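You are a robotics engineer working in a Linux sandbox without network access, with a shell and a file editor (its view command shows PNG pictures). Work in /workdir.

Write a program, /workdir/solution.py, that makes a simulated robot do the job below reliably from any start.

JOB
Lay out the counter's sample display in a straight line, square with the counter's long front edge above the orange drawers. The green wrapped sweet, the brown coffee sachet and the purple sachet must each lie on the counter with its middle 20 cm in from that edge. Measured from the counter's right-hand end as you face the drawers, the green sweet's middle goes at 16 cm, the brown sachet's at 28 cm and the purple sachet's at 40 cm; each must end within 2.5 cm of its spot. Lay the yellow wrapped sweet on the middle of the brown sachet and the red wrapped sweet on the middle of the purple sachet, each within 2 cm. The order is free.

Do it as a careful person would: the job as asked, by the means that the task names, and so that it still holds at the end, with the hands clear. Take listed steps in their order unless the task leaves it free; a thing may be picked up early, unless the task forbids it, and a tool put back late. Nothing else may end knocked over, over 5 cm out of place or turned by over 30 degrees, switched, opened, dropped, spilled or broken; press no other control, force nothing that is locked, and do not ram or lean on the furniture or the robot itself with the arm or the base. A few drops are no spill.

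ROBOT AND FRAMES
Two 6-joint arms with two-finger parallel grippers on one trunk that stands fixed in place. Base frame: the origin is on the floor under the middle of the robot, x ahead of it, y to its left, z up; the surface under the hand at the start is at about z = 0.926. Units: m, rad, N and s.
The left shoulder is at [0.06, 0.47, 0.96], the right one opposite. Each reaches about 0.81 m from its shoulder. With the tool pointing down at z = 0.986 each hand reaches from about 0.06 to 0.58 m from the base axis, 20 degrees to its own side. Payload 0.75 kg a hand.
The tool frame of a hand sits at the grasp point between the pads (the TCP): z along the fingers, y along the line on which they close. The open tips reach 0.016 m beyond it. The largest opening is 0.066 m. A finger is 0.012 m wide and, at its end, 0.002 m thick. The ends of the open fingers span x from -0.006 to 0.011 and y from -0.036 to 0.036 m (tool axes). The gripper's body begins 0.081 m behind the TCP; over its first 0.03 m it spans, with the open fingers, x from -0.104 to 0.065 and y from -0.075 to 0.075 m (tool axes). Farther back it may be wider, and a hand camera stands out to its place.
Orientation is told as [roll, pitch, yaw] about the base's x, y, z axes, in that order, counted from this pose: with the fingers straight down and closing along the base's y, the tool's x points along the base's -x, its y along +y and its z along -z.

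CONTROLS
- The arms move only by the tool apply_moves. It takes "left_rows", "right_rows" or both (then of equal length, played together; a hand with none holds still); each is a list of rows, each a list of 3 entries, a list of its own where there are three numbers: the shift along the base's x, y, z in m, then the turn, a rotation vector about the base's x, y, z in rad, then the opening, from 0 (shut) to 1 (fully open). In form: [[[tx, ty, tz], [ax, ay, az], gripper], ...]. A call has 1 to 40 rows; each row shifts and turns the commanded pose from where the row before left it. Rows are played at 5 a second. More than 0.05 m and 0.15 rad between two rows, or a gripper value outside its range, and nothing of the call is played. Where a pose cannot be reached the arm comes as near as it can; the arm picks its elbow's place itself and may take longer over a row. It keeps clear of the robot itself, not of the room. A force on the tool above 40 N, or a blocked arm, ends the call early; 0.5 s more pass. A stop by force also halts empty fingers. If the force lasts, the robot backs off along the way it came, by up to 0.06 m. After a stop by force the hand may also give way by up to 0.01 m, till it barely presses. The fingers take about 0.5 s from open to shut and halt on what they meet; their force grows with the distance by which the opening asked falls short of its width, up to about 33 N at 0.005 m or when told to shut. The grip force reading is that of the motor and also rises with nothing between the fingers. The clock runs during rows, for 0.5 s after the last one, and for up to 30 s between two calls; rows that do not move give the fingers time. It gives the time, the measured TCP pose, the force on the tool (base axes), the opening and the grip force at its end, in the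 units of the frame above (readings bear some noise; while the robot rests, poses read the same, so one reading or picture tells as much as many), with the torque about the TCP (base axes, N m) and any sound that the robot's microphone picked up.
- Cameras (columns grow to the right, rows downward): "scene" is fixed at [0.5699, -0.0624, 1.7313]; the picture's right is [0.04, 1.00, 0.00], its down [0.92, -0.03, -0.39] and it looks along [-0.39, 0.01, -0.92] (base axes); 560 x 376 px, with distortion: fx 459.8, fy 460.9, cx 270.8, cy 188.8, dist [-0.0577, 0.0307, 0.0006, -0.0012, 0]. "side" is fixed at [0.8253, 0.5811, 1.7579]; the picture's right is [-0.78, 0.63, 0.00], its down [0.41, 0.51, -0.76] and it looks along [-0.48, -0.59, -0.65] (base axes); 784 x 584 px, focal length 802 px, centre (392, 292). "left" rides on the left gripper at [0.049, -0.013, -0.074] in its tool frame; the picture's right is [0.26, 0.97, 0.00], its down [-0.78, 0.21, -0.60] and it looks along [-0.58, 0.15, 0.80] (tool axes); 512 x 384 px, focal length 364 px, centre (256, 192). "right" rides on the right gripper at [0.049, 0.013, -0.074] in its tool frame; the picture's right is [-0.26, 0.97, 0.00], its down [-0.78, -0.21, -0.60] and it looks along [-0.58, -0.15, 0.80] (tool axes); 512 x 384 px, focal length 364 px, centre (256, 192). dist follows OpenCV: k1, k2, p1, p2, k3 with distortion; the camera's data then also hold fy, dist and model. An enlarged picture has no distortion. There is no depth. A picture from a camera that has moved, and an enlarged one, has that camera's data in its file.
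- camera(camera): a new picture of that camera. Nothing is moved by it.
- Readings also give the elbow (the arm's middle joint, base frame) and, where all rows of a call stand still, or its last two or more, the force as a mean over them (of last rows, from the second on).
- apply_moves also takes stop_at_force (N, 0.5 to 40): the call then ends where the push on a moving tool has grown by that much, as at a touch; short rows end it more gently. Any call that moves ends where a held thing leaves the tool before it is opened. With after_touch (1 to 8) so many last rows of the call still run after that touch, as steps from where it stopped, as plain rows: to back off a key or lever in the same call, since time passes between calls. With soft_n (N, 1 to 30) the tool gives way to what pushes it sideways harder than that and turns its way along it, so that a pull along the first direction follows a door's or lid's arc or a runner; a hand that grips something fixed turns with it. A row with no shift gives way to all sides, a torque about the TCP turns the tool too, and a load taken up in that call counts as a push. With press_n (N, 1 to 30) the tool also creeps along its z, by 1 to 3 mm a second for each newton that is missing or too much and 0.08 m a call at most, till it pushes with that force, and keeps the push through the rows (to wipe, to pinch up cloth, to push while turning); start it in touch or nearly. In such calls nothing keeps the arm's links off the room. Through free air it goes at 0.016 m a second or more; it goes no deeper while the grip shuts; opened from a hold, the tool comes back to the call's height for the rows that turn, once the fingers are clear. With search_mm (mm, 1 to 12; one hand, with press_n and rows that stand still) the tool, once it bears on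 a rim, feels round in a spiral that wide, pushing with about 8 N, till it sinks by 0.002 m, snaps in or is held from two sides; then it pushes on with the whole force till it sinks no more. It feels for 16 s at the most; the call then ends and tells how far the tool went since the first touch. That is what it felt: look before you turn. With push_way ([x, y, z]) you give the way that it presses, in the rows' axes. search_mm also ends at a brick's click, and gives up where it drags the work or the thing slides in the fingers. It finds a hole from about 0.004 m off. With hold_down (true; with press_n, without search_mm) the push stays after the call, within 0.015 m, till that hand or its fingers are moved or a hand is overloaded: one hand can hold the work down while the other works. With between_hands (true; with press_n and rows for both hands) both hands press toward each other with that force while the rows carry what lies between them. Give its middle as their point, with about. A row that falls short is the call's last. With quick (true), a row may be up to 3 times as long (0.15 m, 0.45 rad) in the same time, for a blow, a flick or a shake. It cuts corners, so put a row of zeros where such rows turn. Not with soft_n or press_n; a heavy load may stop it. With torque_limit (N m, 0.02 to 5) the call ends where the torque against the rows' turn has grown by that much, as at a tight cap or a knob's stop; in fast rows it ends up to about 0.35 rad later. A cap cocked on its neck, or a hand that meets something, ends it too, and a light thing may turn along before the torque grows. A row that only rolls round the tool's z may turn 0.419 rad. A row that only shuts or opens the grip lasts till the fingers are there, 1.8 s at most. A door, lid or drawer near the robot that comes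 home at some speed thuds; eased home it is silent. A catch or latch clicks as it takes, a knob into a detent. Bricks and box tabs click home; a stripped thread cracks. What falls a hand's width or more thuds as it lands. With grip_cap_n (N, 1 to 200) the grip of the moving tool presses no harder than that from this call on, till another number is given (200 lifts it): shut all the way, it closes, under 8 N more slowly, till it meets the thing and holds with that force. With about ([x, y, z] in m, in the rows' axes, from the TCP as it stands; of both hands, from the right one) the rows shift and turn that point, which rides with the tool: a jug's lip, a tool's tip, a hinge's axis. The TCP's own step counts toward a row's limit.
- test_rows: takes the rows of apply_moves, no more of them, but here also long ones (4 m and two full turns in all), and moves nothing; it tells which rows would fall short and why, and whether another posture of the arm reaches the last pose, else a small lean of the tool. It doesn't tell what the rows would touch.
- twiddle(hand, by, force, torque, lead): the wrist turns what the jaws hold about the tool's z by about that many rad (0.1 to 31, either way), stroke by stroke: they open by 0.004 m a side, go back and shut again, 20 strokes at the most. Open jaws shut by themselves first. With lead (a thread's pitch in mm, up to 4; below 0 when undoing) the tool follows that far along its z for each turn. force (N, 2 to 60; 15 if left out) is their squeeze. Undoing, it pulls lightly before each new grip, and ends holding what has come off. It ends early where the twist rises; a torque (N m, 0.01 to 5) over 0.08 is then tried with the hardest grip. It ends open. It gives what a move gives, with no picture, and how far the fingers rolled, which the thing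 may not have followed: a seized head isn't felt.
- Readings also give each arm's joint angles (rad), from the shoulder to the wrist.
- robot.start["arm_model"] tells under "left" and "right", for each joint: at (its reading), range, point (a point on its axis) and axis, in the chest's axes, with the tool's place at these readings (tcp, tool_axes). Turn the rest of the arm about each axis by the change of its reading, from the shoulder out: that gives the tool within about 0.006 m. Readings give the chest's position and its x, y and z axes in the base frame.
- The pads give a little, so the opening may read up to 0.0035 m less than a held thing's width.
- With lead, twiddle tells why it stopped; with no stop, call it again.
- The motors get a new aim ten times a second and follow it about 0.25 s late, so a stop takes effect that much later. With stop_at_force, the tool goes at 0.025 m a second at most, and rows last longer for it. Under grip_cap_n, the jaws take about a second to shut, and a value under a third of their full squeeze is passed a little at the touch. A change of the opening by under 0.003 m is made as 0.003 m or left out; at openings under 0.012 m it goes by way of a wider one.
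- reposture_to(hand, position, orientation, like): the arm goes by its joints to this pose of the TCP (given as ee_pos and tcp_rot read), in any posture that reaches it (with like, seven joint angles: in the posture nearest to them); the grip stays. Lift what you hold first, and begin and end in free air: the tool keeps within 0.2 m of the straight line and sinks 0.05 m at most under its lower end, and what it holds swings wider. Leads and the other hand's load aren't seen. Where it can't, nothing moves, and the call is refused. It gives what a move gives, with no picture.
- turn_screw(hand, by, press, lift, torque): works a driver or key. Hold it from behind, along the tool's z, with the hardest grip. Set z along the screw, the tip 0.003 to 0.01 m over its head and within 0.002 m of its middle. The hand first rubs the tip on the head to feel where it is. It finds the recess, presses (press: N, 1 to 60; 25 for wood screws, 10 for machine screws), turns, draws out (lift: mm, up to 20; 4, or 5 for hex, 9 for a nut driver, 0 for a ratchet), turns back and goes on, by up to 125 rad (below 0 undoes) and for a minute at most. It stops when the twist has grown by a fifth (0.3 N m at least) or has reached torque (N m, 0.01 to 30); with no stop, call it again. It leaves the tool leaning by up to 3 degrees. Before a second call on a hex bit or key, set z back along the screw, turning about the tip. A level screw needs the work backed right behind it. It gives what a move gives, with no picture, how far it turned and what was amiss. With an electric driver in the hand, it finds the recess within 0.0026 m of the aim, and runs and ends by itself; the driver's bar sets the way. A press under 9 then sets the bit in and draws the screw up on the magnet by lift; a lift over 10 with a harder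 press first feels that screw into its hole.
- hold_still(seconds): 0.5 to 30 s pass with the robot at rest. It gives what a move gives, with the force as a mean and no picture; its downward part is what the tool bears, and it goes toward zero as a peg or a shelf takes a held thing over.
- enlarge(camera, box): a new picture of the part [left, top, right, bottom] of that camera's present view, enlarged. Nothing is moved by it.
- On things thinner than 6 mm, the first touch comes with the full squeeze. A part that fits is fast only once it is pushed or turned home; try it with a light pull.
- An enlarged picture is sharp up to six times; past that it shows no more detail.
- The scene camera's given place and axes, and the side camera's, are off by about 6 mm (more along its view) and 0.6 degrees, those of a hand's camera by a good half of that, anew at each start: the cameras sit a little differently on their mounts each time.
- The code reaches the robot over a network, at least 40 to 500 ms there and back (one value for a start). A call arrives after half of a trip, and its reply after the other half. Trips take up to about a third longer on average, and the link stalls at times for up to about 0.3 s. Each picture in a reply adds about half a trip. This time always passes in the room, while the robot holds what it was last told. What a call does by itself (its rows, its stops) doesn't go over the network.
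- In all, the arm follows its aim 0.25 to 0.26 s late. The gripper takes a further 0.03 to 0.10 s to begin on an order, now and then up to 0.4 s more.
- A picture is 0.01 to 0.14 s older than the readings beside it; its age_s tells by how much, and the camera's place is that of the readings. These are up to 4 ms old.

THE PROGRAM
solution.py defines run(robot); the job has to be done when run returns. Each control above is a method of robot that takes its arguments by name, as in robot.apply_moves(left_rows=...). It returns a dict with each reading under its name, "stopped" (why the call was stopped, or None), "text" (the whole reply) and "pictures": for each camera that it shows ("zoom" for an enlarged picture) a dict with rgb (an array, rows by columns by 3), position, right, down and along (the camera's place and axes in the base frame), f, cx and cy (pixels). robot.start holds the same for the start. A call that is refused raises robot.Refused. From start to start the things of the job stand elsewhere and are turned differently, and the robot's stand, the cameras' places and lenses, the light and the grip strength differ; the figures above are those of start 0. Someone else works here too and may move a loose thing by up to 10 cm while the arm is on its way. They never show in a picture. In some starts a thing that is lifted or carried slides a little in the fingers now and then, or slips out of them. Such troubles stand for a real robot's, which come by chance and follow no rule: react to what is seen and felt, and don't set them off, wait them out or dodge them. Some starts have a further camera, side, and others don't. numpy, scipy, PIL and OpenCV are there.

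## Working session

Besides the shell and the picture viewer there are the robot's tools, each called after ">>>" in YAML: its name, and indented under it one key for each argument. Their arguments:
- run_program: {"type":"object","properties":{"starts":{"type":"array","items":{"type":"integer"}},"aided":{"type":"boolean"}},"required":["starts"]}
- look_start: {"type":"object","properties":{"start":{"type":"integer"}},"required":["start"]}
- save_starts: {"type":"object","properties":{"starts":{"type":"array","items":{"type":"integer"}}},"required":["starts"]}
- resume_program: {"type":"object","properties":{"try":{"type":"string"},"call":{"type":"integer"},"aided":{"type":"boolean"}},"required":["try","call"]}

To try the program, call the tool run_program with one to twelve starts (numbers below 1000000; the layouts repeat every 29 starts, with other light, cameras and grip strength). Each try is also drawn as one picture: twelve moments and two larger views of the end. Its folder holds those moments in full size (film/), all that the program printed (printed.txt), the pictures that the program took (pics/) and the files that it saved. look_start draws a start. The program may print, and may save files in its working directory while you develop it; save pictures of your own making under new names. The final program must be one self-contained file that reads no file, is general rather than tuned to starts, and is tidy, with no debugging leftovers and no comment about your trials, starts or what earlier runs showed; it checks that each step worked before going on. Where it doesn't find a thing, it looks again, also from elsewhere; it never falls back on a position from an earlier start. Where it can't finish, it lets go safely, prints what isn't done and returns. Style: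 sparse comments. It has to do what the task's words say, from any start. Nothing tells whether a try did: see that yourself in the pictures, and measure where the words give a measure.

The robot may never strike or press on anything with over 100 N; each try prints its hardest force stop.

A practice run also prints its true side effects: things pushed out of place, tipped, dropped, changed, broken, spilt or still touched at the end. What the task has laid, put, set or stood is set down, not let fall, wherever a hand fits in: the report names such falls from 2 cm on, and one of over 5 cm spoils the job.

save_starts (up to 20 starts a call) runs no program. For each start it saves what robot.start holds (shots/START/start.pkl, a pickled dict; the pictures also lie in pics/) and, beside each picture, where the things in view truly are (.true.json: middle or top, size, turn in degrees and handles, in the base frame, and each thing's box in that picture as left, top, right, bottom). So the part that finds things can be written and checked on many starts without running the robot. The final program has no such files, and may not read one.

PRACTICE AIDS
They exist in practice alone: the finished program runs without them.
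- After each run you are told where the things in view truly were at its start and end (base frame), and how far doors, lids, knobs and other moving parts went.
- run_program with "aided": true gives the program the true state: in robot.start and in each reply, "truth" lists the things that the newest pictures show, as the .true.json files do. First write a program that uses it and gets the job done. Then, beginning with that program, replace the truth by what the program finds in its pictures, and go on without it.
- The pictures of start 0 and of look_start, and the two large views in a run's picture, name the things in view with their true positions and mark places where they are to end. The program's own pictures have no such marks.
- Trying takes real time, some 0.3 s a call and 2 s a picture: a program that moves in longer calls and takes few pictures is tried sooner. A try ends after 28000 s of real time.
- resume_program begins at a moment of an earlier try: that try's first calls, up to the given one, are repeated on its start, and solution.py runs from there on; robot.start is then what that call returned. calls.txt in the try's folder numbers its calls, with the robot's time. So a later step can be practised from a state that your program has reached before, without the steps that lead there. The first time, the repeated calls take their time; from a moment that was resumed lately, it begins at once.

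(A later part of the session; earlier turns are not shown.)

```bash
cd /workdir; ls runs | tail -3; cut -c1-190 runs/007_start2/notes.txt | head -150
```

```text
006_start8
006_start9
007_start2
   2.8 #1   move [ 240. -560. 1116.] miss [-1.7  0.   3.7] [ 0.9 -0.2  0.1] r tip 177.1 w 66.1 F [-6.3  5.1 -9.2] g 0.0
   5.7 #3 play right [ 4.  10.5  0.   6.5  1.5  6.5  5.5]
  12.6 #4   move [ 100. -760. 1136.] miss [-1.1 -0.8 -0.7] [ 0.4  0.9 -0.1] r tip 192.7 w 66.1 F [-0.6 11.6 -8.9] g 0.1
  12.6 #5 mount right [-3.5  0.8  3.8]
  16.5 #6   move [ 240.  560. 1116.] miss [-1.4  1.   7. ] [-1.2 -0.1  0.1] l tip 180.3 w 66.1 F [ -7.3  -5.6 -10. ] g 0.1
  19.4 #8 play left [ 7.  10.5  0.   8.   0.   7.   7. ]
  26.3 #9   move [ 100.  760. 1136.] miss [-1.9  3.  -0.9] [-0.1  0.9  0.1] l tip 192.6 w 66.1 F [ -1.4 -11.2 -10.7] g 0.2
  26.3 #10 mount left [ 4.2 -0.8 -4.8]
  26.3 #18 SURVEY b(66.0 415.0 0) p(204.0 534.1 0) g(40.7 230.6 89) r(172.6 72.8 90) y(43.3 111.8 90)
  26.3 #18 MOVE brown sachet right yaw -0 lean 31 roll 0 cost 2.6 from (289.5 68.5 -0) to (422.5 -67.5 -0)
  40.0 #19   move [ 212.6   68.5 1004.4] miss [-1.1 -2.  -9. ] [-1.1 -0.   0.3] r tip 50.4 w 66.1 F [ -2.4 -27.8  -7.3] g 0.0
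  40.0 #20   look True [-5.3 11.   0.5] [-0.3 -2.2  1.4] tip 50.8
  42.4 #21   move [249.3  68.5 984.4] miss [ 0.5  1.6 -8.8] [-0.9 -0.1 -0.1] r tip 30.7 w 66.1 F [ 4.3 23.1  0.9] g 0.1
  43.4 #22   move [249.3  68.5 984.4] miss [ 0.2  0.4 -1.5] [-0.2  0.1 -0.1] r tip 38.4 w 66.1 F [ 4.9 31.3  5.5] g 0.0
  43.4 #23   look True [-5.  10.   0.8] [-0.3 -2.2  1.6] tip 38.7
  43.4 #23   find b(271.6 19.7 -2)
  43.4 #23 SETBACK the brown sachet is not where it was
  45.4 #24   move [ 249.8   67.9 1014.5] miss [-0.2 -1.1  9. ]  r tip 78.6 w 66.1 F [ -5.8 -26.4  -9.6] g 0.0
  49.4 #25   move [ 240. -560. 1116.] miss [ 0.6  0.2 11.2] [ 1.8  0.4 -0.7] r tip 184.2 w 66.1 F [ -6.7   6.  -10.4] g 0.1
  55.9 #26   move [ 240.  560. 1116.] miss [ 2.9 -0.6  0.2] [-0.6  0.3 -0.3] l tip 173.8 w 66.1 F [-2.1  0.6  4.9] g 0.0
  55.9 #29 SURVEY b(49.4 363.9 0) p(204.0 534.1 0) g(40.9 230.7 89) r(172.6 72.9 89) y(43.3 111.8 90)
  55.9 #29 MOVE brown sachet right yaw -0 lean 18 roll 0 cost 0.6 from (272.5 17.5 -0) to (422.5 -67.5 -0)
  62.8 #30   move [ 216.5   17.5 1004. ] miss [-0.8 -4.4 -7.3] [-1.   0.7 -0.4] r tip 52.2 w 66.1 F [ -4.  -20.2  -6.2] g 0.0
  62.8 #31   look True [-4.3  9.7 -0.4] [-0.2 -2.2  1.4] tip 51.1
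  65.0 #32   move [244.1  17.5 984. ] miss [ 3.   1.2 -0.1] [ 0.2 -0.2 -0. ] r tip 39.8 w 66.1 F [ -5.  -15.9  -3.1] g 0.0
  65.0 #33   look True [-3.9  9.3 -0.6] [-0.3 -2.2  1.5] tip 39.7
  65.0 #33   find b(272.8 18.0 -1)
  67.2 #34   move [271.9  18.  961. ] miss [ 1.6 -0.2 -2.3] [-0.1  0.3 -0.1] r tip 14.7 w 66.1 F [-2.7 -4.3  1.3] g 0.2
  67.2 #35   look True [-4.3  9.  -0.5] [-0.4 -2.2  1.6] tip 14.7
  67.2 #35   find b(272.8 18.0 -1)
  67.2 #36   look True [-4.4  9.  -0.4] [-0.4 -2.2  1.6] tip 14.8
  67.2 #36   find b(272.8 18.0 -1)
  69.3 #37   move [272.   18.  950.2] miss [ 0.9  0.8 -1.3] [ 0.2 -0.3 -0.1] r tip 4.8 w 66.1 F [1.5 2.7 5.6] g 0.0
  70.3 #38   move [272.   18.  945.5] miss [ 0.2  0.7 -1.1] [ 0.1 -0.2  0. ] r tip 0.3 w 65.7 F [2.  6.2 9.9] g 0.0
  73.4 #39   grip (0.0, 8) {'grip_cap_n': 5.0} r tip 0.2 w 52.7 F [-1.8 -7.3  3.5] g 4.0
  75.0 #40   move [272.   19.7 972.2] miss [-0.3 -0.3 -4.1]  r tip 23.9 w 52.7 F [-3.7 -8.6 -7.4] g 3.1
  76.1 #41   move [271.7  19.4 972.2] miss [0.2 0.2 1.2]  r tip 29.2 w 52.7 F [-3.6 -8.5 -7.6] g 3.7
  78.9 #42   move [421.6 -67.5 972. ] miss [ 2.5 -1.5 -0.3] [ 0.2  0.6 -0.2] r tip 27.6 w 52.7 F [-11.9 -11.4  -4.6] g 3.6
  78.9 #43   look True [-2.1  9.2 -0.5] [-2.6 -0.3  0.1] tip 26.6
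  78.9 #43   find bNone
  80.8 #44   move [421.6 -67.5 956. ] miss [ 1.8  0.2 -5.4] [-0.1  0.5  0.3] r tip 6.6 w 52.7 F [14.7 18.2  1.6] g 3.3
  81.8 #45   move [421.6 -67.5 956. ] miss [-0.5 -0.6 -1.8] [-0.3  0.4 -0.2] r tip 10.0 w 52.7 F [10.3 11.8 -2.8] g 2.6
  83.1 #46   move [421.6 -67.5 947.8] miss [0.4 0.6 3.2] [ 0.1 -0.2 -0.2] r tip 6.9 w 52.7 F [12.1 14.5  3. ] g 3.6
  84.1 #47   move [421.6 -67.5 946.7] miss [ 0.1 -0.1 -1.1] [ 0.1 -0.3  0.3] r tip 1.4 w 52.7 F [10.5 16.3  5.8] g 4.1
  85.2 #48   move [421.6 -67.5 944.3] miss [ 0.2 -0.5  1.2] [ 0.2 -0.1 -0.1] r tip 1.4 w 52.7 F [-0.7  1.8 -1.6] g 3.6
  86.2 #49   move [421.6 -67.5 944.3] miss [-0.2 -1.5  1.4] [-0.1 -0.  -0.1] r tip 1.7 w 52.7 F [ -6.6 -10.   -3.6] g 3.5
  87.9 #50   grip (0.066, 4) {} r tip 1.8 w 65.7 F [-0.8 -1.6 -0.5] g 0.0
  89.8 #51   move [421.3 -68.9 979. ] miss [ 0.7  0.5 -6. ]  r tip 28.7 w 65.7 F [ 1.5  2.2 -8.2] g 0.0
  90.9 #52   move [422.  -68.4 979.3] miss [0.4 0.5 2.3]  r tip 37.3 w 65.7 F [ 0.2 -1.1 -8.5] g 0.1
  92.3 #53   move [ 422.4  -67.9 1014.3] miss [0.9 1.2 4.5]  r tip 74.7 w 65.7 F [-2.1 -3.1 -8.4] g 0.1
  96.0 #54   move [ 240. -560. 1116.] miss [ 1.3 -0.8 17.5] [ 2.6 -0.7 -0.6] r tip 189.9 w 65.7 F [ -5.2   5.7 -10.4] g 0.0
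  96.0 #57 SURVEY b(197.2 277.0 2) p(204.0 534.1 0) g(40.9 230.8 89) r(172.6 72.9 89) y(43.3 111.8 90)
  96.0 #57 MOVE purple sachet left yaw -0 lean 18 roll 0 cost 0.7 from (428.5 186.5 -0) to (423.4 52.5 -0)
 101.9 #58   move [ 372.5  186.5 1004. ] miss [-0.7 -1.2 -5.7] [ 0.4  0.8 -0.1] l tip 54.1 w 66.1 F [-8.  11.6 -2.3] g 0.1
 101.9 #59   look True [-1.9 11.7  0.3] [ 1.9  2.3 -2.4] tip 53.6
 104.2 #60   move [400.1 186.5 984. ] miss [ 1.9  3.3 -6.6] [0.6 0.8 0.4] l tip 33.2 w 66.1 F [-10.1   9.8  -1.2] g 0.0
 105.2 #61   move [400.1 186.5 984. ] miss [ 1.  -0.5 -4.5] [0.6 0.1 0.2] l tip 35.2 w 66.1 F [ 0.9  0.9 -2.4] g 0.0
 106.4 #62   move [400.1 186.5 984. ] miss [ 2.9  2.5 -7.4] [0.4 0.3 0.3] l tip 32.4 w 66.1 F [  9.9 -11.   -0.2] g 0.0
 107.4 #63   move [400.1 186.5 984. ] miss [-1.2  1.1 -2.2] [0.5 0.5 0.1] l tip 37.6 w 66.1 F [ 1.4 -0.9 -9.2] g 0.1
 107.4 #64   look True [-1.5 11.8 -0.2] [ 1.8  2.3 -2.3] tip 37.0
 107.4 #64   find p(428.5 186.5 -0)
 109.7 #65   move [427.6 186.5 961. ] miss [2.3 3.7 6.7] [-0.5 -0.6  0.2] l tip 23.3 w 66.1 F [-12.3  10.2  -1.7] g 0.1
 110.7 #66   move [427.6 186.5 961. ] miss [-0.2  0.2  0.6] [-0.2 -0.1  0.2] l tip 17.4 w 66.1 F [-6.3  8.1 -1.1] g 0.0
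 110.7 #67   look True [-1.4 11.1 -0.3] [ 2.   2.2 -2.2] tip 17.4
 110.7 #67   find p(429.5 186.5 0)
 112.3 #68   move [428.6 186.5 957. ] miss [ 2.6  3.2 -0.7] [ 0.3 -0.   0.4] l tip 12.1 w 66.1 F [ 1.3 -1.8  6.7] g 0.0
 112.3 #69   look True [-1.7 10.7 -0.2] [ 2.   2.2 -2.1] tip 12.3
 112.3 #69   find p(429.5 186.5 -0)
 113.8 #70   move [428.6 186.5 956. ] miss [-0.  -0.3 -1.5] [ 0.1  0.  -0.2] l tip 10.5 w 66.1 F [ 8.5 -7.4  3.1] g 0.1
 114.8 #71   move [428.6 186.5 948.7] miss [-0.8 -0.1 -0.4] [-0.3  0.  -0. ] l tip 4.1 w 66.1 F [-0.3 -1.5  6.1] g 0.3
 115.9 #72   move [428.6 186.5 945.5] miss [-1.  -0.1 -0.6] [-0.1  0.4  0.3] l tip 0.9 w 66.1 F [-5.8  5.8  5.1] g 0.0
 118.9 #73   grip (0.0, 8) {'grip_cap_n': 5.0} l tip 0.8 w 52.4 F [-1.5  1.9  5.8] g 5.2
 120.6 #74   move [429.3 186.9 972. ] miss [-1.7  0.2 -9.2]  l tip 18.3 w 52.0 F [ 0.7 -0.9 -9.7] g 4.1
 121.8 #75   move [427.6 187.1 972.5] miss [-1.1  1.3 -0.7]  l tip 27.1 w 52.0 F [ 0.5 -0.4 -8.3] g 4.7
 124.3 #76   move [422.6  52.5 972. ] miss [-1.9 -0.5  4.9] [-0.2 -0.2 -0.1] l tip 32.8 w 52.0 F [-12.4  20.6  -5.3] g 4.9
 124.3 #77   look True [-1.4 11.4  0.3] [ 2.2  2.  -2.3] tip 33.3
 124.3 #77   find p(419.4 52.5 -2)
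 126.2 #78   move [425.1  52.4 956. ] miss [0.5 1.7 0.7] [-0.3 -0.5  0. ] l tip 12.5 w 52.0 F [ 1.3 -3.6  7.1] g 4.3
 127.4 #79   move [425.1  52.4 949. ] miss [-1.2 -1.6 -2.2] [ 0.1 -0.   0.2] l tip 2.8 w 52.0 F [-6.8 11.   0.2] g 3.9
 128.5 #80   move [425.1  52.4 944.9] miss [-1.2 -1.5 -0.4] [ 0.1 -0.  -0.4] l tip 0.4 w 52.0 F [  9.  -17.    9.5] g 4.5
 129.9 #81   grip (0.066, 4) {} l tip 0.7 w 65.3 F [ 11.1 -20.4   9.5] g 0.0
 131.8 #82   move [423.5  49.  979.3] miss [ 2.4  4.8 -5.8]  l tip 29.3 w 66.1 F [-7.3  9.9 -6.2] g 0.2
 132.8 #83   move [425.9  53.8 979.3] miss [-1.2  2.4 -0.7]  l tip 34.0 w 66.1 F [-5.9  8.  -6.5] g 0.2
 134.5 #84   move [ 424.7   56.2 1014.6] miss [-0.3  1.6  1.5]  l tip 71.3 w 66.1 F [-15.6  20.9  -8.8] g 0.1
 138.2 #85   move [ 240.  560. 1116.] miss [-0.5  2.5  9.7] [-0.9  0.5  0.9] l tip 183.1 w 66.1 F [ -7.   -5.3 -10.6] g 0.1
 138.2 #88 SURVEY b(197.2 277.0 2) p(199.8 398.9 -1) g(40.9 230.8 89) r(172.6 72.9 89) y(43.3 111.8 90)
 138.2 #88 MOVE green sweet right yaw -91 lean 0 roll 0 cost 0.0 from (263.0 -115.5 89) to (421.5 -187.5 -0)
 144.7 #89   move [ 263.5  -88.5 1002. ] miss [-1.5 -3.2 -3.6] [-1.2  0.8  0.1] r tip 55.8 w 43.7 F [ -7.7 -14.   -5.2] g 0.1
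 144.7 #90   look True [-1.5  7.5 -1.5] [-0.9 -2.2  1.3] tip 54.7
 146.3 #91   move [ 263.2 -103.5  982. ] miss [ 0.9 -1.1 -2.3] [-0.7  0.3  0.2] r tip 37.4 w 43.7 F [ 6.6 11.5  3.9] g 0.0
 146.3 #92   look True [-1.7  6.9 -1.6] [-1.  -2.1  1.4] tip 37.2
 146.3 #92   find g(262.9 -117.4 89)
 148.2 #93   move [ 262.8 -120.4  963. ] miss [ 2.3 -1.1 -4.3] [-0.2  0.6 -0. ] r tip 16.3 w 43.7 F [ 8.8 15.4  0.9] g 0.1
 149.2 #94   move [ 262.8 -120.4  963. ] miss [ 0.4 -1.8  0.3] [-0.1  0.2 -0.1] r tip 21.1 w 43.7 F [ 5.5  6.1 -4.9] g 0.0
 149.2 #95   look True [-1.9  6.7 -1.6] [-1.  -2.2  1.5] tip 21.3
 149.2 #95   find g(262.5 -117.5 90)
 150.7 #96   move [ 262.5 -120.5  959. ] miss [-0.2 -0.5 -0.4] [ 0.3 -0.5  0.2] r tip 16.3 w 43.7 F [4.  6.2 4.7] g 0.0
 150.7 #97   look True [-1.4  6.2 -1.4] [-0.5 -1.3  1.4] tip 16.6
 150.7 #97   find g(263.0 -117.6 89)
 152.3 #98   move [ 262.9 -120.6  949.5] miss [-1.2 -0.3  2. ] [ 0.4 -0.2  0. ] r tip 9.4 w 43.7 F [1.8 1.5 6.3] g 0.0
 153.4 #99   move [ 262.9 -120.6  947. ] miss [ 0.1  0.3 -0.9] [-0.  0.  0.] r tip 4.0 w 43.7 F [-5.4 -7.8  1.2] g 0.1
 154.4 #100   move [ 262.9 -120.6  944.5] miss [-0.1 -0.7 -2. ] [0. 0. 0.] r tip 0.5 w 43.7 F [ 5.8  8.4 11.4] g 0.1
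 161.5 #101   grip (0.0, 8) {'grip_cap_n': 4.0} r tip 0.1 w 27.5 F [-2.8  0.5  7.3] g 3.0
 163.2 #102   move [ 258.3 -120.8  970.4] miss [ 3.9 -3.  -6.9]  r tip 21.1 w 24.5 F [ -1.   -0.5 -10. ] g 5.9
 164.2 #103   move [ 262.2 -123.8  970.5] miss [0.8 0.3 0.4]  r tip 28.4 w 24.5 F [ 0.8  0.1 -9.2] g 5.7
 169.7 #104   move [ 424.5 -187.6  970. ] miss [ 1.2 -1.1  3.5] [ 0.3  3.1 -0.7] r tip 31.2 w 24.5 F [-7.1 -4.9  0.7] g 4.9
 169.7 #105   look True [-4.   5.1 -0.8] [-1.2 -1.7  1.4] tip 31.8
 169.7 #105   find g(417.5 -190.5 -0)
 171.5 #106   move [ 426.5 -187.6  954. ] miss [2.7 0.4 2.2] [ 0.3 -0.   0.6] r tip 14.0 w 24.5 F [3.2 2.3 5.1] g 5.2
 172.8 #107   move [ 426.5 -187.6  947.3] miss [ 0.  -0.6  0.1] [-0.2 -0.1  0.1] r tip 5.3 w 24.5 F [3.3 1.8 6.1] g 5.1
 173.8 #108   move [ 426.5 -187.6  942.5] miss [ 0.7  0.2 -0.3] [-0.1  0.1  0.1] r tip 0.2 w 24.7 F [-10.3  -6.1   8.2] g 5.6
 175.5 #109   grip (0.042, 4) {} r tip 0.2 w 40.1 F [ 1.1 -0.2 19.4] g 0.0
 177.3 #110   move [ 428.  -191.4  977.3] miss [ -0.4   1.8 -11.7]  r tip 23.0 w 41.6 F [-4.7 -3.2 -7.1] g 0.0
 178.6 #111   move [ 427.6 -189.6  977.7] miss [-0.1  0.  -2.8]  r tip 32.0 w 41.6 F [-3.1 -2.3 -8. ] g 0.0
 180.2 #112   move [ 427.5 -189.6 1012.8] miss [ 0.6  0.7 -2.7]  r tip 67.2 w 41.6 F [-1.5 -0.8 -8.5] g 0.1
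 183.3 #113   move [ 240. -560. 1116.] miss [-1.2  1.3 12.8] [ 1.9 -0.9 -0.1] r tip 185.6 w 65.5 F [ 2.5 -0.5 -8.4] g 0.2
 183.3 #116 SURVEY b(197.1 277.0 2) p(199.8 398.9 -1) g(199.0 158.6 -1) r(172.6 72.9 89) y(43.3 111.8 90)
 183.3 #116 MOVE red sweet right yaw 88 lean 31 roll 9 cost 3.7 from (393.5 -274.4 88) to (423.2 51.4 -1)
 189.9 #117   move [ 391.3 -351.3 1004.4] miss [-3.1  0.1  1.9] [0.6 0.5 0.3] r tip 61.6 w 43.6 F [-12.8   0.3  -4.6] g 0.0
 189.9 #118   look True [-7.8  1.6 -3.5] [-2.1 -0.5  1.4] tip 58.2
 192.3 #119   move [ 392.3 -314.7  984.4] miss [-1.7  0.6  0.4] [0.2 0.2 0.5] r tip 40.3 w 43.6 F [ 2.2 -0.2  7.5] g 0.1
 192.3 #120   look True [-8.   1.8 -3.8] [-1.9 -0.7  1.6] tip 40.2
 192.3 #120   find r(394.0 -266.4 89)
 194.6 #121   move [ 393.9 -270.   965.4] miss [-0.5  0.3 -0.4] [ 0.1  0.1 -0.4] r tip 20.5 w 43.6 F [-10.6  -4.2   0.4] g 0.1
 194.6 #122   look True [-7.4  2.2 -3.8] [-2.  -0.8  1.6] tip 20.6
 194.6 #122   find r(395.0 -265.8 -87)
 196.2 #123   move [ 395.2 -269.4  961.4] miss [ 0.5 -0.6 -0. ] [ 0.2 -0.2  0.1] r tip 16.8 w 43.6 F [-13.2  -2.2  -2.7] g 0.1
 196.2 #124   look True [-7.4  1.6 -3.7] [-1.9 -0.7  1.8] tip 17.0
 196.2 #124   find r(394.5 -265.5 90)
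 198.1 #125   move [ 394.5 -269.1  951.9] miss [1.9 0.9 0.3] [ 0.3 -0.2 -0.2] r tip 7.8 w 43.6 F [9.2 1.1 1.7] g 0.0
 199.1 #126   move [ 394.5 -269.1  946.9] miss [0.1 1.1 0.8] [-0.  -0.3  0.2] r tip 3.1 w 43.6 F [ 4.  -0.6  6.6] g 0.1
 202.6 #127   grip (0.0, 8) {'grip_cap_n': 4.0} r tip 1.8 w 24.7 F [-4.7 -1.5  1.5] g 4.4
 204.2 #128   move [ 393.9 -267.5  972.5] miss [ 0.2 -0.1 -4.2]  r tip 23.4 w 24.7 F [ 0.4 -0.2 -9.6] g 4.6
 205.3 #129   move [ 394.1 -267.6  972.8] miss [-0.1 -0.7  0.9]  r tip 28.7 w 24.7 F [-0.1  0.7 -9.6] g 4.7
 210.7 #130   move [419.6  49.6 976.6] miss [ 0.2  1.2 -2.5] [-3.1  0.5 -0.6] r tip 27.2 w 24.7 F [-15.1 -29.2  -7. ] g 4.8
 210.7 #131   look True [-4.5  9.2  0.9] [-1.  -2.4  1.2] tip 31.3
 210.7 #131   find r(417.5 58.5 0)
 212.4 #132   move [428.8  49.4 969.6] miss [ -3.1   3.4 -14.6] [-1.4  0.4  0.2] r tip 7.1 w 24.7 F [15.5 29.   6.1] g 5.1
 213.6 #133   move [428.8  49.4 969.6] miss [ 1.4 -1.2 -8.4] [-0.7  0.2 -0.1] r tip 12.9 w 24.7 F [17.5 31.   4.4] g 5.2
 214.7 #134   move [428.8  49.4 969.6] miss [ 0.  -1.1 -3.2] [-0.5  0.5 -0.3] r tip 18.0 w 24.7 F [-0.7 -1.6 -8.5] g 5.2
 215.7 #135   move [428.8  49.4 969.6] miss [-1.   0.8  2.3] [ 0.5 -0.1 -0.2] r tip 23.0 w 24.7 F [16.8 29.5  4.3] g 5.0
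 216.9 #136   move [428.8  49.4 964.6] miss [ 0.5 -1.8 -0.2] [-0.2 -0.1  0.3] r tip 15.9 w 24.7 F [-1.   0.2 -3. ] g 4.7
 218.0 #137   move [428.8  49.4 960.7] miss [-0.1  1.9  3.3] [ 0.8 -0.3  0.2] r tip 15.0 w 24.7 F [10.5 16.5  5.2] g 5.0
 219.1 #138   move [428.8  49.4 960.7] miss [ 0.2 -0.8  1.9] [ 0.1 -0.2 -0. ] r tip 13.9 w 24.7 F [ 1.   2.5 -0.1] g 5.2
 220.1 #139   move [428.8  49.4 960.7] miss [-0.2 -1.   1.6] [ 0.1  0.  -0.1] r tip 13.6 w 24.7 F [-3.7 -4.5 -1.3] g 4.6
 221.2 #140   move [428.8  49.4 960.7] miss [-0.3 -0.8  1.8] [0.1 0.  0.1] r tip 13.8 w 24.7 F [-11.1 -22.5  -5.4] g 5.0
 222.2 #141   move [428.8  49.4 960.7] miss [0.2 0.9 4.2] [ 0.4 -0.3  0.1] r tip 16.1 w 24.7 F [-14.2 -28.   -6.3] g 4.9
 223.9 #142   grip (0.042, 4) {} r tip 16.3 w 41.6 F [-11.9 -23.3  -4.7] g 0.1
 225.3 #143   move [429.3  50.  983.7] miss [-0.7  1.4  1.2]  r tip 36.2 w 41.6 F [-15.9 -27.   -8.5] g 0.1
 226.8 #144   move [ 428.6   51.4 1018.7] miss [ 0.9  0.4 -1.4]  r tip 68.9 w 41.6 F [-13.3 -23.3  -8.1] g 0.1
```

View /workdir/runs/007_start2/film.png

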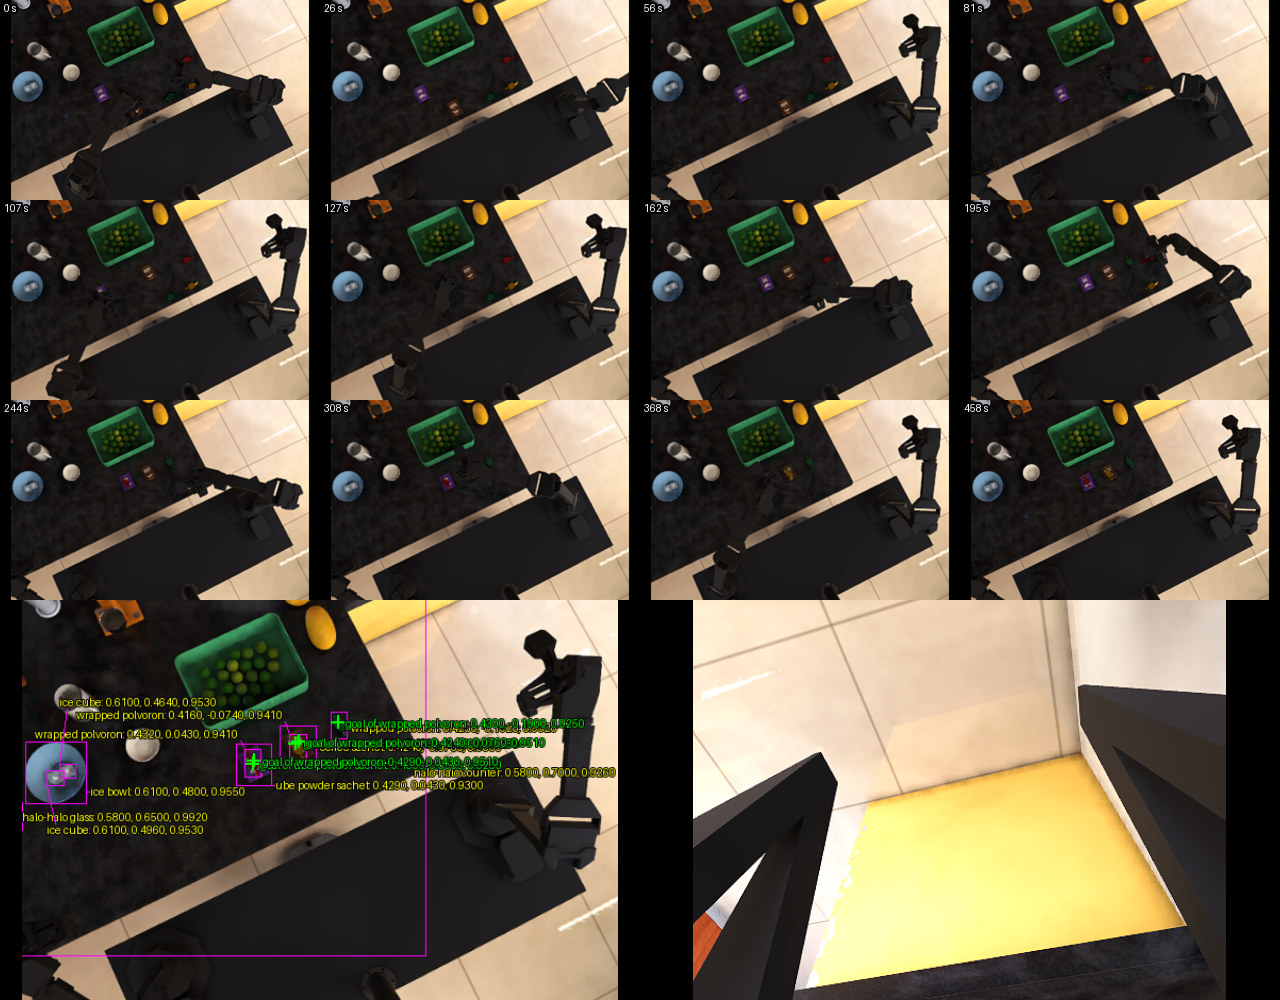

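```bash
cd /workdir && cut -c1-170 runs/007_start2/notes.txt | sed -n '151,400p' | grep -v "look True" | cut -c1-150 | head -150
```

```text
 231.1 #145   move [ 240. -560. 1116.] miss [1.7 0.4 0.4] [1.1 0.6 0.1] r tip 173.7 w 65.5 F [ -7.4   5.2 -10.5] g 0.1
 231.1 #148 SURVEY b(197.2 277.0 2) pNone g(199.0 158.5 -1) r(197.9 399.1 8) y(43.3 111.8 90)
 231.1 #151 SURVEY p(202.2 380.1 0)
 231.1 #151 MOVE yellow sweet right yaw 90 lean 10 roll 0 cost 0.5 from (264.5 -234.5 90) to (419.7 -70.5 2)
 238.5 #152   move [ 264.5 -277.6 1003.3] miss [-1.6 -3.7  0.3] [-0.1  0.4 -0.3] r tip 60.0 w 43.6 F [-7.3 -7.1 -2.8] g 0.0
 240.7 #154   move [ 264.5 -255.6  983.3] miss [ 0.   0.4 -0.1] [-0.3  0.1  0.1] r tip 39.9 w 43.6 F [-7.5 -8.3 -3.3] g 0.1
 240.7 #155   find y(264.5 -231.5 -90)
 242.8 #156   move [ 264.5 -230.6  964.3] miss [ 0.4  0.8 -0.4] [-0.2 -0.2  0.1] r tip 20.5 w 43.6 F [-6.4 -7.9 -1.4] g 0.1
 242.8 #157   find y(264.5 -230.5 -90)
 244.3 #158   move [ 264.5 -229.6  960.3] miss [ 0.7  1.2 -0.8] [ 0.1 -0.   0.2] r tip 16.2 w 43.6 F [-3.4 -0.9  2.1] g 0.0
 244.3 #159   find y(264.5 -229.5 -88)
 246.0 #160   move [ 264.5 -228.6  950.6] miss [-0.8  1.9 -0.6] [ 0.1 -0.1 -0.1] r tip 6.6 w 43.6 F [0.9 1.7 6.7] g 0.1
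 247.1 #161   move [ 264.5 -228.6  945.8] miss [-1.   1.5  0.4] [-0.  -0.1  0.2] r tip 2.9 w 43.6 F [-0.4  2.   7.3] g 0.0
 250.5 #162   grip (0.0, 8) {'grip_cap_n': 4.0} r tip 1.4 w 25.4 F [-3.3 -3.6  1.6] g 3.1
 253.4 #163 STOPPED stopped in row 6 (right hand): the held thing left the tool; the commanded pose is now the measured one
 253.4 #163 SETBACK stopped in row 6 (right hand): the held thing left the tool; the commanded pose is now the measured one
 254.8 #164   grip (0.0252, 3) {} r tip 35.4 w 25.4 F [3.5 2.8 1.8] g 0.1
 256.3 #165   move [ 264.2 -228.4 1013.5] miss [ 0.3 -0.2 -3.3]  r tip 66.4 w 25.4 F [ 0.3  1.3 -9.4] g 0.1
 261.4 #166   move [ 240. -560. 1116.] miss [0.1 0.1 3.6] [-0.6 -0.2 -0.2] r tip 177.2 w 66.1 F [ -6.    4.3 -10.2] g 0.1
 261.4 #169 SURVEY b(197.1 277.0 2) pNone g(199.0 158.5 -1) r(197.9 399.1 8) y(42.3 113.8 -90)
 261.4 #172 SURVEY p(202.2 380.1 0)
 261.4 #172 MOVE yellow sweet right yaw 90 lean 10 roll 0 cost 0.5 from (263.5 -232.5 -90) to (419.6 -70.5 2)
 268.7 #173   move [ 263.5 -275.6 1003.3] miss [0.2 0.4 2.3] [ 0.6  0.1 -0.2] r tip 62.2 w 41.9 F [-7.1 -7.  -3. ] g 0.1
 270.9 #175   move [ 263.5 -253.6  983.3] miss [0.3 0.8 1.1] [ 0.3 -0.5 -0.3] r tip 40.9 w 41.9 F [ 0.8 -0.9  6.6] g 0.1
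 270.9 #176   find y(262.7 -229.4 -89)
 273.0 #177   move [ 262.7 -228.5  964.3] miss [-0.6  0.7 -1.1] [-0.   0.  -0.4] r tip 19.9 w 41.9 F [-7.9 -8.7 -1.7] g 0.0
 273.0 #178   find y(263.2 -227.8 -87)
 274.5 #179   move [ 263.1 -226.9  960.3] miss [ 0.7  0.5 -0.2] [ 0.3 -0.2 -0.1] r tip 16.7 w 41.9 F [-8.  -7.9 -0.6] g 0.0
 274.5 #180   find y(263.2 -226.9 -87)
 276.2 #181   move [ 263.2 -226.   950.9] miss [0.2 1.6 1. ] [0.2 0.1 0.1] r tip 8.6 w 41.9 F [1.8 0.6 6.1] g 0.1
 277.2 #182   move [ 263.2 -226.   948. ] miss [ 0.4 -0.  -0.9] [-0.1 -0.1  0.2] r tip 3.7 w 41.9 F [1.  0.6 7.5] g 0.1
 278.3 #183   move [ 263.2 -226.   945.8] miss [ 0.1 -0.2 -1. ] [-0.2 -0.   0. ] r tip 1.6 w 41.9 F [0.4 0.7 7.5] g 0.1
 284.4 #184   grip (0.0, 8) {'grip_cap_n': 4.0} r tip 0.1 w 25.6 F [-0.7 -2.   9.1] g 3.0
 286.7 #185   move [ 261.9 -226.9  980.5] miss [ 1.5 -0.4 -3.1]  r tip 33.6 w 24.7 F [ 0.5  1.7 -7.5] g 4.1
 292.2 #186   move [420.5 -70.5 980.3] miss [ 0.7  1.1 -2.3] [-2.5 -0.2 -0. ] r tip 33.3 w 24.7 F [-15.  -20.3  -7.4] g 4.8
 292.2 #187   find y(423.5 -66.5 -0)
 293.8 #188   move [418.2 -70.5 964.3] miss [ -0.2   2.8 -10.9] [-1.2  0.6  0. ] r tip 9.5 w 24.7 F [16.1 20.1  6.5] g 4.3
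 295.1 #189   move [418.2 -70.5 964.3] miss [-0.  -0.5 -6.2] [-0.4  0.6 -0. ] r tip 14.7 w 24.7 F [17.1 21.4  3.2] g 4.9
 296.2 #190   move [418.2 -70.5 964.3] miss [-0.5  0.3  0. ] [-0.   0.4  0. ] r tip 21.1 w 24.7 F [ 1.5 -0.7 -8.7] g 4.7
 297.6 #191   move [418.2 -70.5 957.5] miss [0.4 0.2 3.7] [ 0.3 -0.1 -0.3] r tip 17.8 w 24.7 F [14.8 16.   0.9] g 4.7
 298.6 #192   move [418.2 -70.5 956.5] miss [-1.  -0.9 -0.6] [-0.2 -0.  -0. ] r tip 12.4 w 24.7 F [7.5 9.6 1.6] g 4.3
 299.7 #193   move [418.2 -70.5 953.9] miss [ 1.5 -1.1  2. ] [ 0.2 -0.3 -0.1] r tip 12.4 w 24.7 F [6.8 8.4 4. ] g 5.1
 300.7 #194   move [418.2 -70.5 953.9] miss [-0.6 -2.   1.3] [-0.2  0.2 -0.1] r tip 11.8 w 24.7 F [ -9.1 -10.3  -4.2] g 5.0
 301.8 #195   move [418.2 -70.5 953.9] miss [0.8 1.5 2.3] [ 0.6 -0.6 -0. ] r tip 12.5 w 24.7 F [4.7 5.4 3.8] g 4.8
 302.8 #196   move [418.2 -70.5 953.9] miss [ 0.2 -0.2  1.9] [ 0.2 -0.1 -0. ] r tip 12.3 w 24.7 F [-5.9 -5.5 -2. ] g 4.8
 303.9 #197   move [418.2 -70.5 953.9] miss [-1.  -1.3  1.7] [-0.1  0.2  0.3] r tip 12.2 w 24.7 F [-13.7 -18.   -4.8] g 4.1
 304.9 #198   move [418.2 -70.5 953.9] miss [-1.   1.6  1.7] [ 0.3 -0.1  0.3] r tip 12.1 w 24.7 F [-4.3 -7.6  0.3] g 4.6
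 306.6 #199   grip (0.042, 4) {} r tip 12.1 w 41.6 F [-6.4 -9.2 -1.5] g 0.0
 308.0 #200   move [417.1 -68.5 978.5] miss [-0.6 -0.4 -2.6]  r tip 32.5 w 41.6 F [-5.8 -7.4 -7.5] g 0.1
 309.7 #201   move [ 416.5  -68.9 1013.4] miss [-0.3 -0.2  2.1]  r tip 72.0 w 41.6 F [-16.2 -20.   -9.2] g 0.1
 313.3 #202   move [ 240. -560. 1116.] miss [-0.1  1.3  7.9] [1.6 0.1 0.2] r tip 181.0 w 65.5 F [ -7.3   4.8 -10.4] g 0.1
 313.3 #205 SURVEY b(196.6 275.3 2) pNone g(199.1 158.5 -1) r(197.9 399.1 8) y(191.1 277.1 2)
 313.3 #208 SURVEY p(202.2 380.1 0)
 313.3 #208 MOVE red sweet left yaw 8 lean 25 roll 0 cost 0.9 from (421.3 51.6 8) to (328.5 63.2 -0)
 321.8 #209   move [ 354.7   42.4 1013.3] miss [-2.1  2.5 -8. ] [0.9 0.6 0.5] l tip 60.4 w 43.0 F [-8.6 18.9 -5.6] g 0.0
 323.9 #211   move [386.8  46.8 993.3] miss [ 3.7  1.6 -1.7] [ 0.3 -0.1  0.6] l tip 47.1 w 43.0 F [-10.7  16.1  -3.1] g 0.1
 323.9 #212   find r(422.8 52.6 8)
 326.1 #213   move [420.4  52.2 974.3] miss [ 4.8  0.4 -4. ] [-0.  -0.1  0.2] l tip 26.0 w 43.0 F [-13.   17.3  -3.1] g 0.1
 327.1 #214   move [420.4  52.2 974.3] miss [-0.6 -0.  -6.3] [0.4 0.6 0.6] l tip 23.4 w 43.0 F [ 2.8 -2.3 -2. ] g 0.0
 328.1 #215   move [420.4  52.2 974.3] miss [-0.6 -0.9 -5.8] [ 0.5  0.5 -0.1] l tip 23.9 w 43.0 F [ 2.9 -4.2 -2.3] g 0.1
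 329.2 #216   move [420.4  52.2 974.3] miss [ 1.2 -1.7 -4.4] [-0.1 -0.3  0.3] l tip 25.5 w 43.0 F [ 10.4 -18.    0.8] g 0.0
 330.2 #217   move [420.4  52.2 974.3] miss [ 2.5  2.7 -0.7] [0.1 0.2 0.3] l tip 29.2 w 43.0 F [  6.8 -12.5  -3.6] g 0.1
 330.2 #218   find r(426.0 53.6 8)
 330.2 #219   find r(426.0 53.7 8)
 332.3 #220   move [423.7  53.4 961.9] miss [ 0.8 -0.6  3.1] [-1.1 -0.2  0.2] l tip 20.1 w 43.0 F [  5.7 -10.3   3.1] g 0.0
 333.6 #221   move [423.7  53.4 959. ] miss [-0.2  0.2  5. ] [-0.3 -0.3 -0.2] l tip 19.5 w 43.0 F [-1.1  5.1 -0.6] g 0.1
 334.7 #222   move [423.7  53.4 958.7] miss [ 0.  -1.3  4.8] [-0.9 -0.4  0.1] l tip 18.7 w 43.0 F [-2.3  3.3  3.6] g 0.1
 334.7 #222 SETBACK the fingers do not get down beside the red sweet
 336.5 #223   move [ 423.8   52.  1014.8] miss [ 0.8 -0.2 -3. ]  l tip 67.1 w 43.0 F [-9.7 14.2 -8.3] g 0.1
 340.3 #224   move [ 240.  560. 1116.] miss [1.  1.1 8.1] [-1.4  0.5  0.8] l tip 181.3 w 66.1 F [-5.4 -5.3 -9.2] g 0.1
 340.3 #227 SURVEY b(196.6 275.3 2) pNone g(199.0 158.5 -1) r(197.9 399.1 8) y(191.1 277.2 2)
 340.3 #230 SURVEY p(202.2 380.1 0)
 340.3 #230 MOVE red sweet left yaw 8 lean 25 roll 0 cost 0.9 from (421.3 51.6 8) to (328.5 63.2 -0)
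 348.7 #231   move [ 354.7   42.4 1013.3] miss [-1.4  2.9 -6.3] [0.9 0.4 0.6] l tip 62.2 w 42.1 F [-7.8 20.6 -6.2] g 0.1
 350.8 #233   move [386.8  46.8 993.3] miss [ 5.2  1.1 -2.4] [ 0.1 -0.   0.3] l tip 46.5 w 42.1 F [-7.7 12.7 -0.9] g 0.1
 351.9 #234   move [386.8  46.8 993.3] miss [ 1.6  0.7 -5.8] [0.3 0.3 0.2] l tip 43.0 w 42.1 F [  7.9 -13.3   3.5] g 0.1
 352.9 #235   move [386.8  46.8 993.3] miss [-0.6 -0.1 -4.9] [0.7 0.2 0.1] l tip 43.7 w 42.1 F [-0.6  4.5 -7.1] g 0.1
 354.0 #236   move [386.8  46.8 993.3] miss [ 2.9  0.8 -5. ] [0.2 0.3 0.2] l tip 43.9 w 42.1 F [ 11.6 -23.5   3.5] g 0.2
 355.1 #237   move [386.8  46.8 993.3] miss [-1.4  0.3  0.3] [-0.   0.2  0.1] l tip 49.3 w 42.1 F [ 11.9 -19.5   0.7] g 0.0
 355.1 #238   find r(423.2 52.6 8)
 357.4 #239   move [420.9  52.3 974.3] miss [ 3.9  1.7 11.5] [-1.3 -1.   0.2] l tip 40.7 w 42.1 F [-12.2  17.4  -4.4] g 0.0
 358.6 #240   move [420.9  52.3 974.3] miss [-1.1 -1.2  1.3] [-0.1 -0.3 -0.3] l tip 31.2 w 42.1 F [-7.5 13.8 -2.3] g 0.0
 358.6 #241   find r(426.2 53.6 8)
 360.1 #242   move [423.8  53.3 970.3] miss [ 2.8  1.1 -1.4] [-0.3  0.1  0.3] l tip 24.4 w 42.1 F [ 0.8 -3.9  5.8] g 0.1
 360.1 #243   find r(426.4 53.3 8)
 361.8 #244   move [424.1  53.  960.3] miss [-1.  -1.6 -3.2] [-0.2  0.2 -0.3] l tip 12.6 w 42.1 F [ 6.7 -8.5  5.1] g 0.0
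 362.8 #245   move [424.1  53.  955.8] miss [ 1.   0.8 -0.2] [-0.2 -0.1  0.5] l tip 11.3 w 42.1 F [ 1.8 -3.4  3.9] g 0.1
 366.2 #246   grip (0.0, 8) {'grip_cap_n': 4.0} l tip 9.2 w 25.0 F [  5.5 -10.2   7.7] g 3.4
 367.9 #247   move [426.   54.7 981.4] miss [-0.1 -0.6 -2.6]  l tip 34.2 w 24.8 F [-5.6  6.2 -7.5] g 3.2
 370.0 #248   move [326.2  63.2 981.3] miss [-0.9 -2.  -0.2] [ 0.3 -0.1  0.6] l tip 36.7 w 24.8 F [  8.7 -19.6   0.9] g 3.0
 370.0 #249   find r(323.4 64.0 -1)
 371.9 #250   move [331.   63.2 956.3] miss [1.8 1.9 7.6] [-1.1 -0.3  0.4] l tip 19.0 w 24.8 F [ 0.5 -2.8  5.1] g 3.0
 372.9 #251   move [331.   63.2 956.3] miss [-2.7  0.1  0.9] [-0.1 -0.  -0.2] l tip 12.9 w 24.8 F [-5.2 14.  -1.8] g 2.2
 374.2 #252   move [331.   63.2 950.3] miss [ 1.   1.3 -1.8] [-0.4  0.1  0.1] l tip 4.0 w 24.8 F [-0.3 -3.2  5.9] g 3.1
 375.2 #253   move [331.   63.2 946.6] miss [-1.1  0.3 -1.4] [ 0.  -0.   0.1] l tip 0.8 w 24.8 F [-4.3 14.6 -1.2] g 3.0
 376.9 #254   grip (0.042, 4) {} l tip 0.7 w 41.9 F [-5.7 14.1 -0.8] g 0.1
 378.7 #255   move [329.6  62.8 979.3] miss [ -0.2  -0.9 -10. ]  l tip 24.3 w 41.9 F [ 0.1 -0.7 -9.4] g 0.1
 380.0 #256   move [329.4  61.9 980. ] miss [ 0.7 -0.8  0.9]  l tip 35.8 w 41.9 F [ 1.1  0.6 -8.7] g 0.1
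 381.4 #257   move [ 330.1   61.1 1015.1] miss [ 0.7 -1.3  1.7]  l tip 71.7 w 41.9 F [ 1.2 -0.3 -8.5] g 0.0
 384.9 #258   move [ 240.  560. 1116.] miss [-0.5 -0.6 19.8] [-2.8 -0.3  1.1] l tip 192.2 w 65.9 F [ -6.8  -5.3 -10.6] g 0.1
 384.9 #261 SURVEY b(196.6 275.3 2) p(202.8 391.3 -1) g(199.1 158.5 -1) r(101.0 409.9 -1) y(191.1 277.2 2)
 384.9 #261 MOVE red sweet left yaw -1 lean 25 roll 0 cost 0.9 from (324.5 63.1 -1) to (426.1 43.7 -1)
 391.5 #262   move [ 257.2   64.3 1004.3] miss [-0.4  4.5 -5.2] [0.8 0.7 0.6] l tip 54.4 w 41.0 F [-1.9 14.6 -3.4] g 0.0
 393.7 #264   move [289.7  63.7 984.3] miss [ 3.1  0.5 -0.3] [ 0.3 -0.  -0.1] l tip 39.5 w 41.0 F [-6.3 13.3 -1.4] g 0.0
 393.7 #265   find r(326.4 63.5 0)
 395.9 #266   move [324.1  63.5 965.3] miss [ 3.7  1.9 -0.4] [ 0.  -0.1 -0.2] l tip 20.6 w 41.0 F [-8.3 15.3 -1.4] g 0.0
 395.9 #267   find r(330.7 64.8 -1)
 395.9 #268   find r(330.5 64.5 -0)
 398.0 #269   move [328.2  64.5 953. ] miss [ 3.6  1.8 -0.9] [-0.2 -0.1  0.5] l tip 7.7 w 41.0 F [ 0.1 -1.8  5.7] g 0.1
 399.4 #270   move [328.2  64.5 946.8] miss [ 0.3 -1.1 -2.1] [ 0.1  0.1 -0. ] l tip 0.3 w 40.5 F [  4.6 -10.3  12.2] g 0.1
 406.5 #271   grip (0.0, 8) {'grip_cap_n': 4.0} l tip 0.5 w 33.3 F [ 2.5 -7.7  8.6] g 4.4
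 406.5 #271 SETBACK the fingers did not close on the red sweet
 407.9 #272   grip (0.049300000000000004, 3) {} l tip 0.7 w 48.6 F [ 0.3 -2.2  5.2] g 0.0
 410.0 #273   move [ 326.9   61.5 1014.4] miss [  0.2   0.4 -11.3]  l tip 57.9 w 49.3 F [ 1.   0.1 -8.3] g 0.0
 411.2 #274   move [ 327.1   61.9 1015.2] miss [ 0.   1.3 -0. ]  l tip 69.6 w 49.3 F [ 0.5 -0.6 -8.2] g 0.1
 414.7 #275   move [ 240.  560. 1116.] miss [ 0.9  3.6 17.3] [-1.7  0.1  1.2] l tip 190.3 w 66.1 F [ -5.8  -5.  -10.2] g 0.1
 414.7 #278 SURVEY b(196.6 275.3 2) p(202.7 391.3 -1) g(199.0 158.5 -1) r(101.0 409.9 -1) y(191.1 277.2 2)
 414.7 #278 MOVE red sweet left yaw -1 lean 25 roll 0 cost 0.9 from (324.5 63.1 -1) to (426.1 43.7 -1)
 421.2 #279   move [ 257.3   64.3 1004.3] miss [ 0.4  4.3 -5.3] [1.2 0.9 0.4] l tip 54.1 w 42.1 F [-2.9 13.9 -4.3] g 0.1
 423.4 #281   move [289.7  63.7 984.3] miss [ 2.7  2.  -3.2] [ 0.3 -0.1 -0.1] l tip 36.7 w 42.1 F [-1.  -1.5  5.6] g 0.1
 423.4 #282   find r(326.5 63.5 0)
 425.5 #283   move [324.2  63.5 965.3] miss [ 2.8  2.  -2.2] [ 0.3 -0.1 -0.3] l tip 18.6 w 42.1 F [-8.2 13.7 -1.6] g 0.0
 425.5 #284   find r(330.9 64.5 0)
 425.5 #285   find r(331.5 64.5 -0)
 427.5 #286   move [329.1  64.5 952.3] miss [ 1.5  0.  -1.7] [-0.4  0.   0.4] l tip 6.0 w 42.1 F [-0.8 -1.3  5.7] g 0.1
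 428.6 #287   move [329.1  64.5 946.8] miss [-1.9 -1.2 -1.6] [-0.3 -0.  -0. ] l tip 0.7 w 42.1 F [ 2.3 -2.3  5.8] g 0.1
 435.6 #288   grip (0.0, 8) {'grip_cap_n': 4.0} l tip 0.4 w 28.1 F [-2.3  4.2  7.2] g 2.6
 437.5 #289   move [327.5  65.  981.4] miss [ -0.7  -2.7 -10. ]  l tip 26.6 w 24.7 F [ 0.1 -1.6 -9. ] g 4.0
 438.7 #290   move [326.8  62.3 981.8] miss [ 0.9 -2.   1.7]  l tip 38.8 w 24.7 F [ 0.2 -0.1 -9.2] g 4.0
 440.8 #291   move [423.8  43.7 981.3] miss [ 1.8  0.1 11.2] [-1.3 -0.8  0.3] l tip 47.4 w 24.7 F [-13.   18.4  -6.2] g 3.9
 440.8 #292   find r(420.3 42.5 -2)
 442.7 #293   move [430.4  43.6 965.3] miss [ 1.8  1.2 -3.3] [-0.   0.3 -0. ] l tip 17.7 w 24.7 F [-9.8 12.1 -1. ] g 3.7
 443.7 #294   move [430.4  43.6 965.3] miss [-1.2 -1.7 -0.7] [-0.1 -0.  -0.1] l tip 20.3 w 24.7 F [-4.2  9.4 -7.3] g 3.8
 445.0 #295   move [430.4  43.6 957.7] miss [ 3.   1.4 -0.4] [-0.4 -0.   0.2] l tip 12.8 w 24.7 F [ 5.  -7.7  5.2] g 3.6
 446.0 #296   move [430.4  43.6 954. ] miss [ 2.4  0.8 -0.2] [-0.  -0.6 -0.2] l tip 9.4 w 24.8 F [ 7.4 -8.   7.8] g 4.2
 447.7 #297   grip (0.042, 4) {} l tip 8.7 w 41.8 F [ 2.4 -1.8  3.6] g 0.0
 449.3 #298   move [431.6  43.4 979.4] miss [-1.6 -1.6 -1.6]  l tip 33.4 w 41.8 F [-4.   7.4 -7.3] g 0.1
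 451.0 #299   move [ 430.    41.8 1014.4] miss [ 0.8 -1.3  7.9]  l tip 77.9 w 41.8 F [-13.6  22.2  -8.5] g 0.0
 454.9 #300   move [ 240.  560. 1116.] miss [ 1.8  2.  13.8] [-1.4 -0.2  0.6] l tip 187.0 w 65.9 F [ -6.7  -4.5 -11.5] g 0.1
 454.9 #303 SURVEY b(196.6 275.3 2) pNone g(199.0 158.5 -1) r(208.3 395.0 -1) y(191.1 277.1 2)
 454.9 #306 SURVEY p(202.2 382.1 0)
 454.9 #306 END
```

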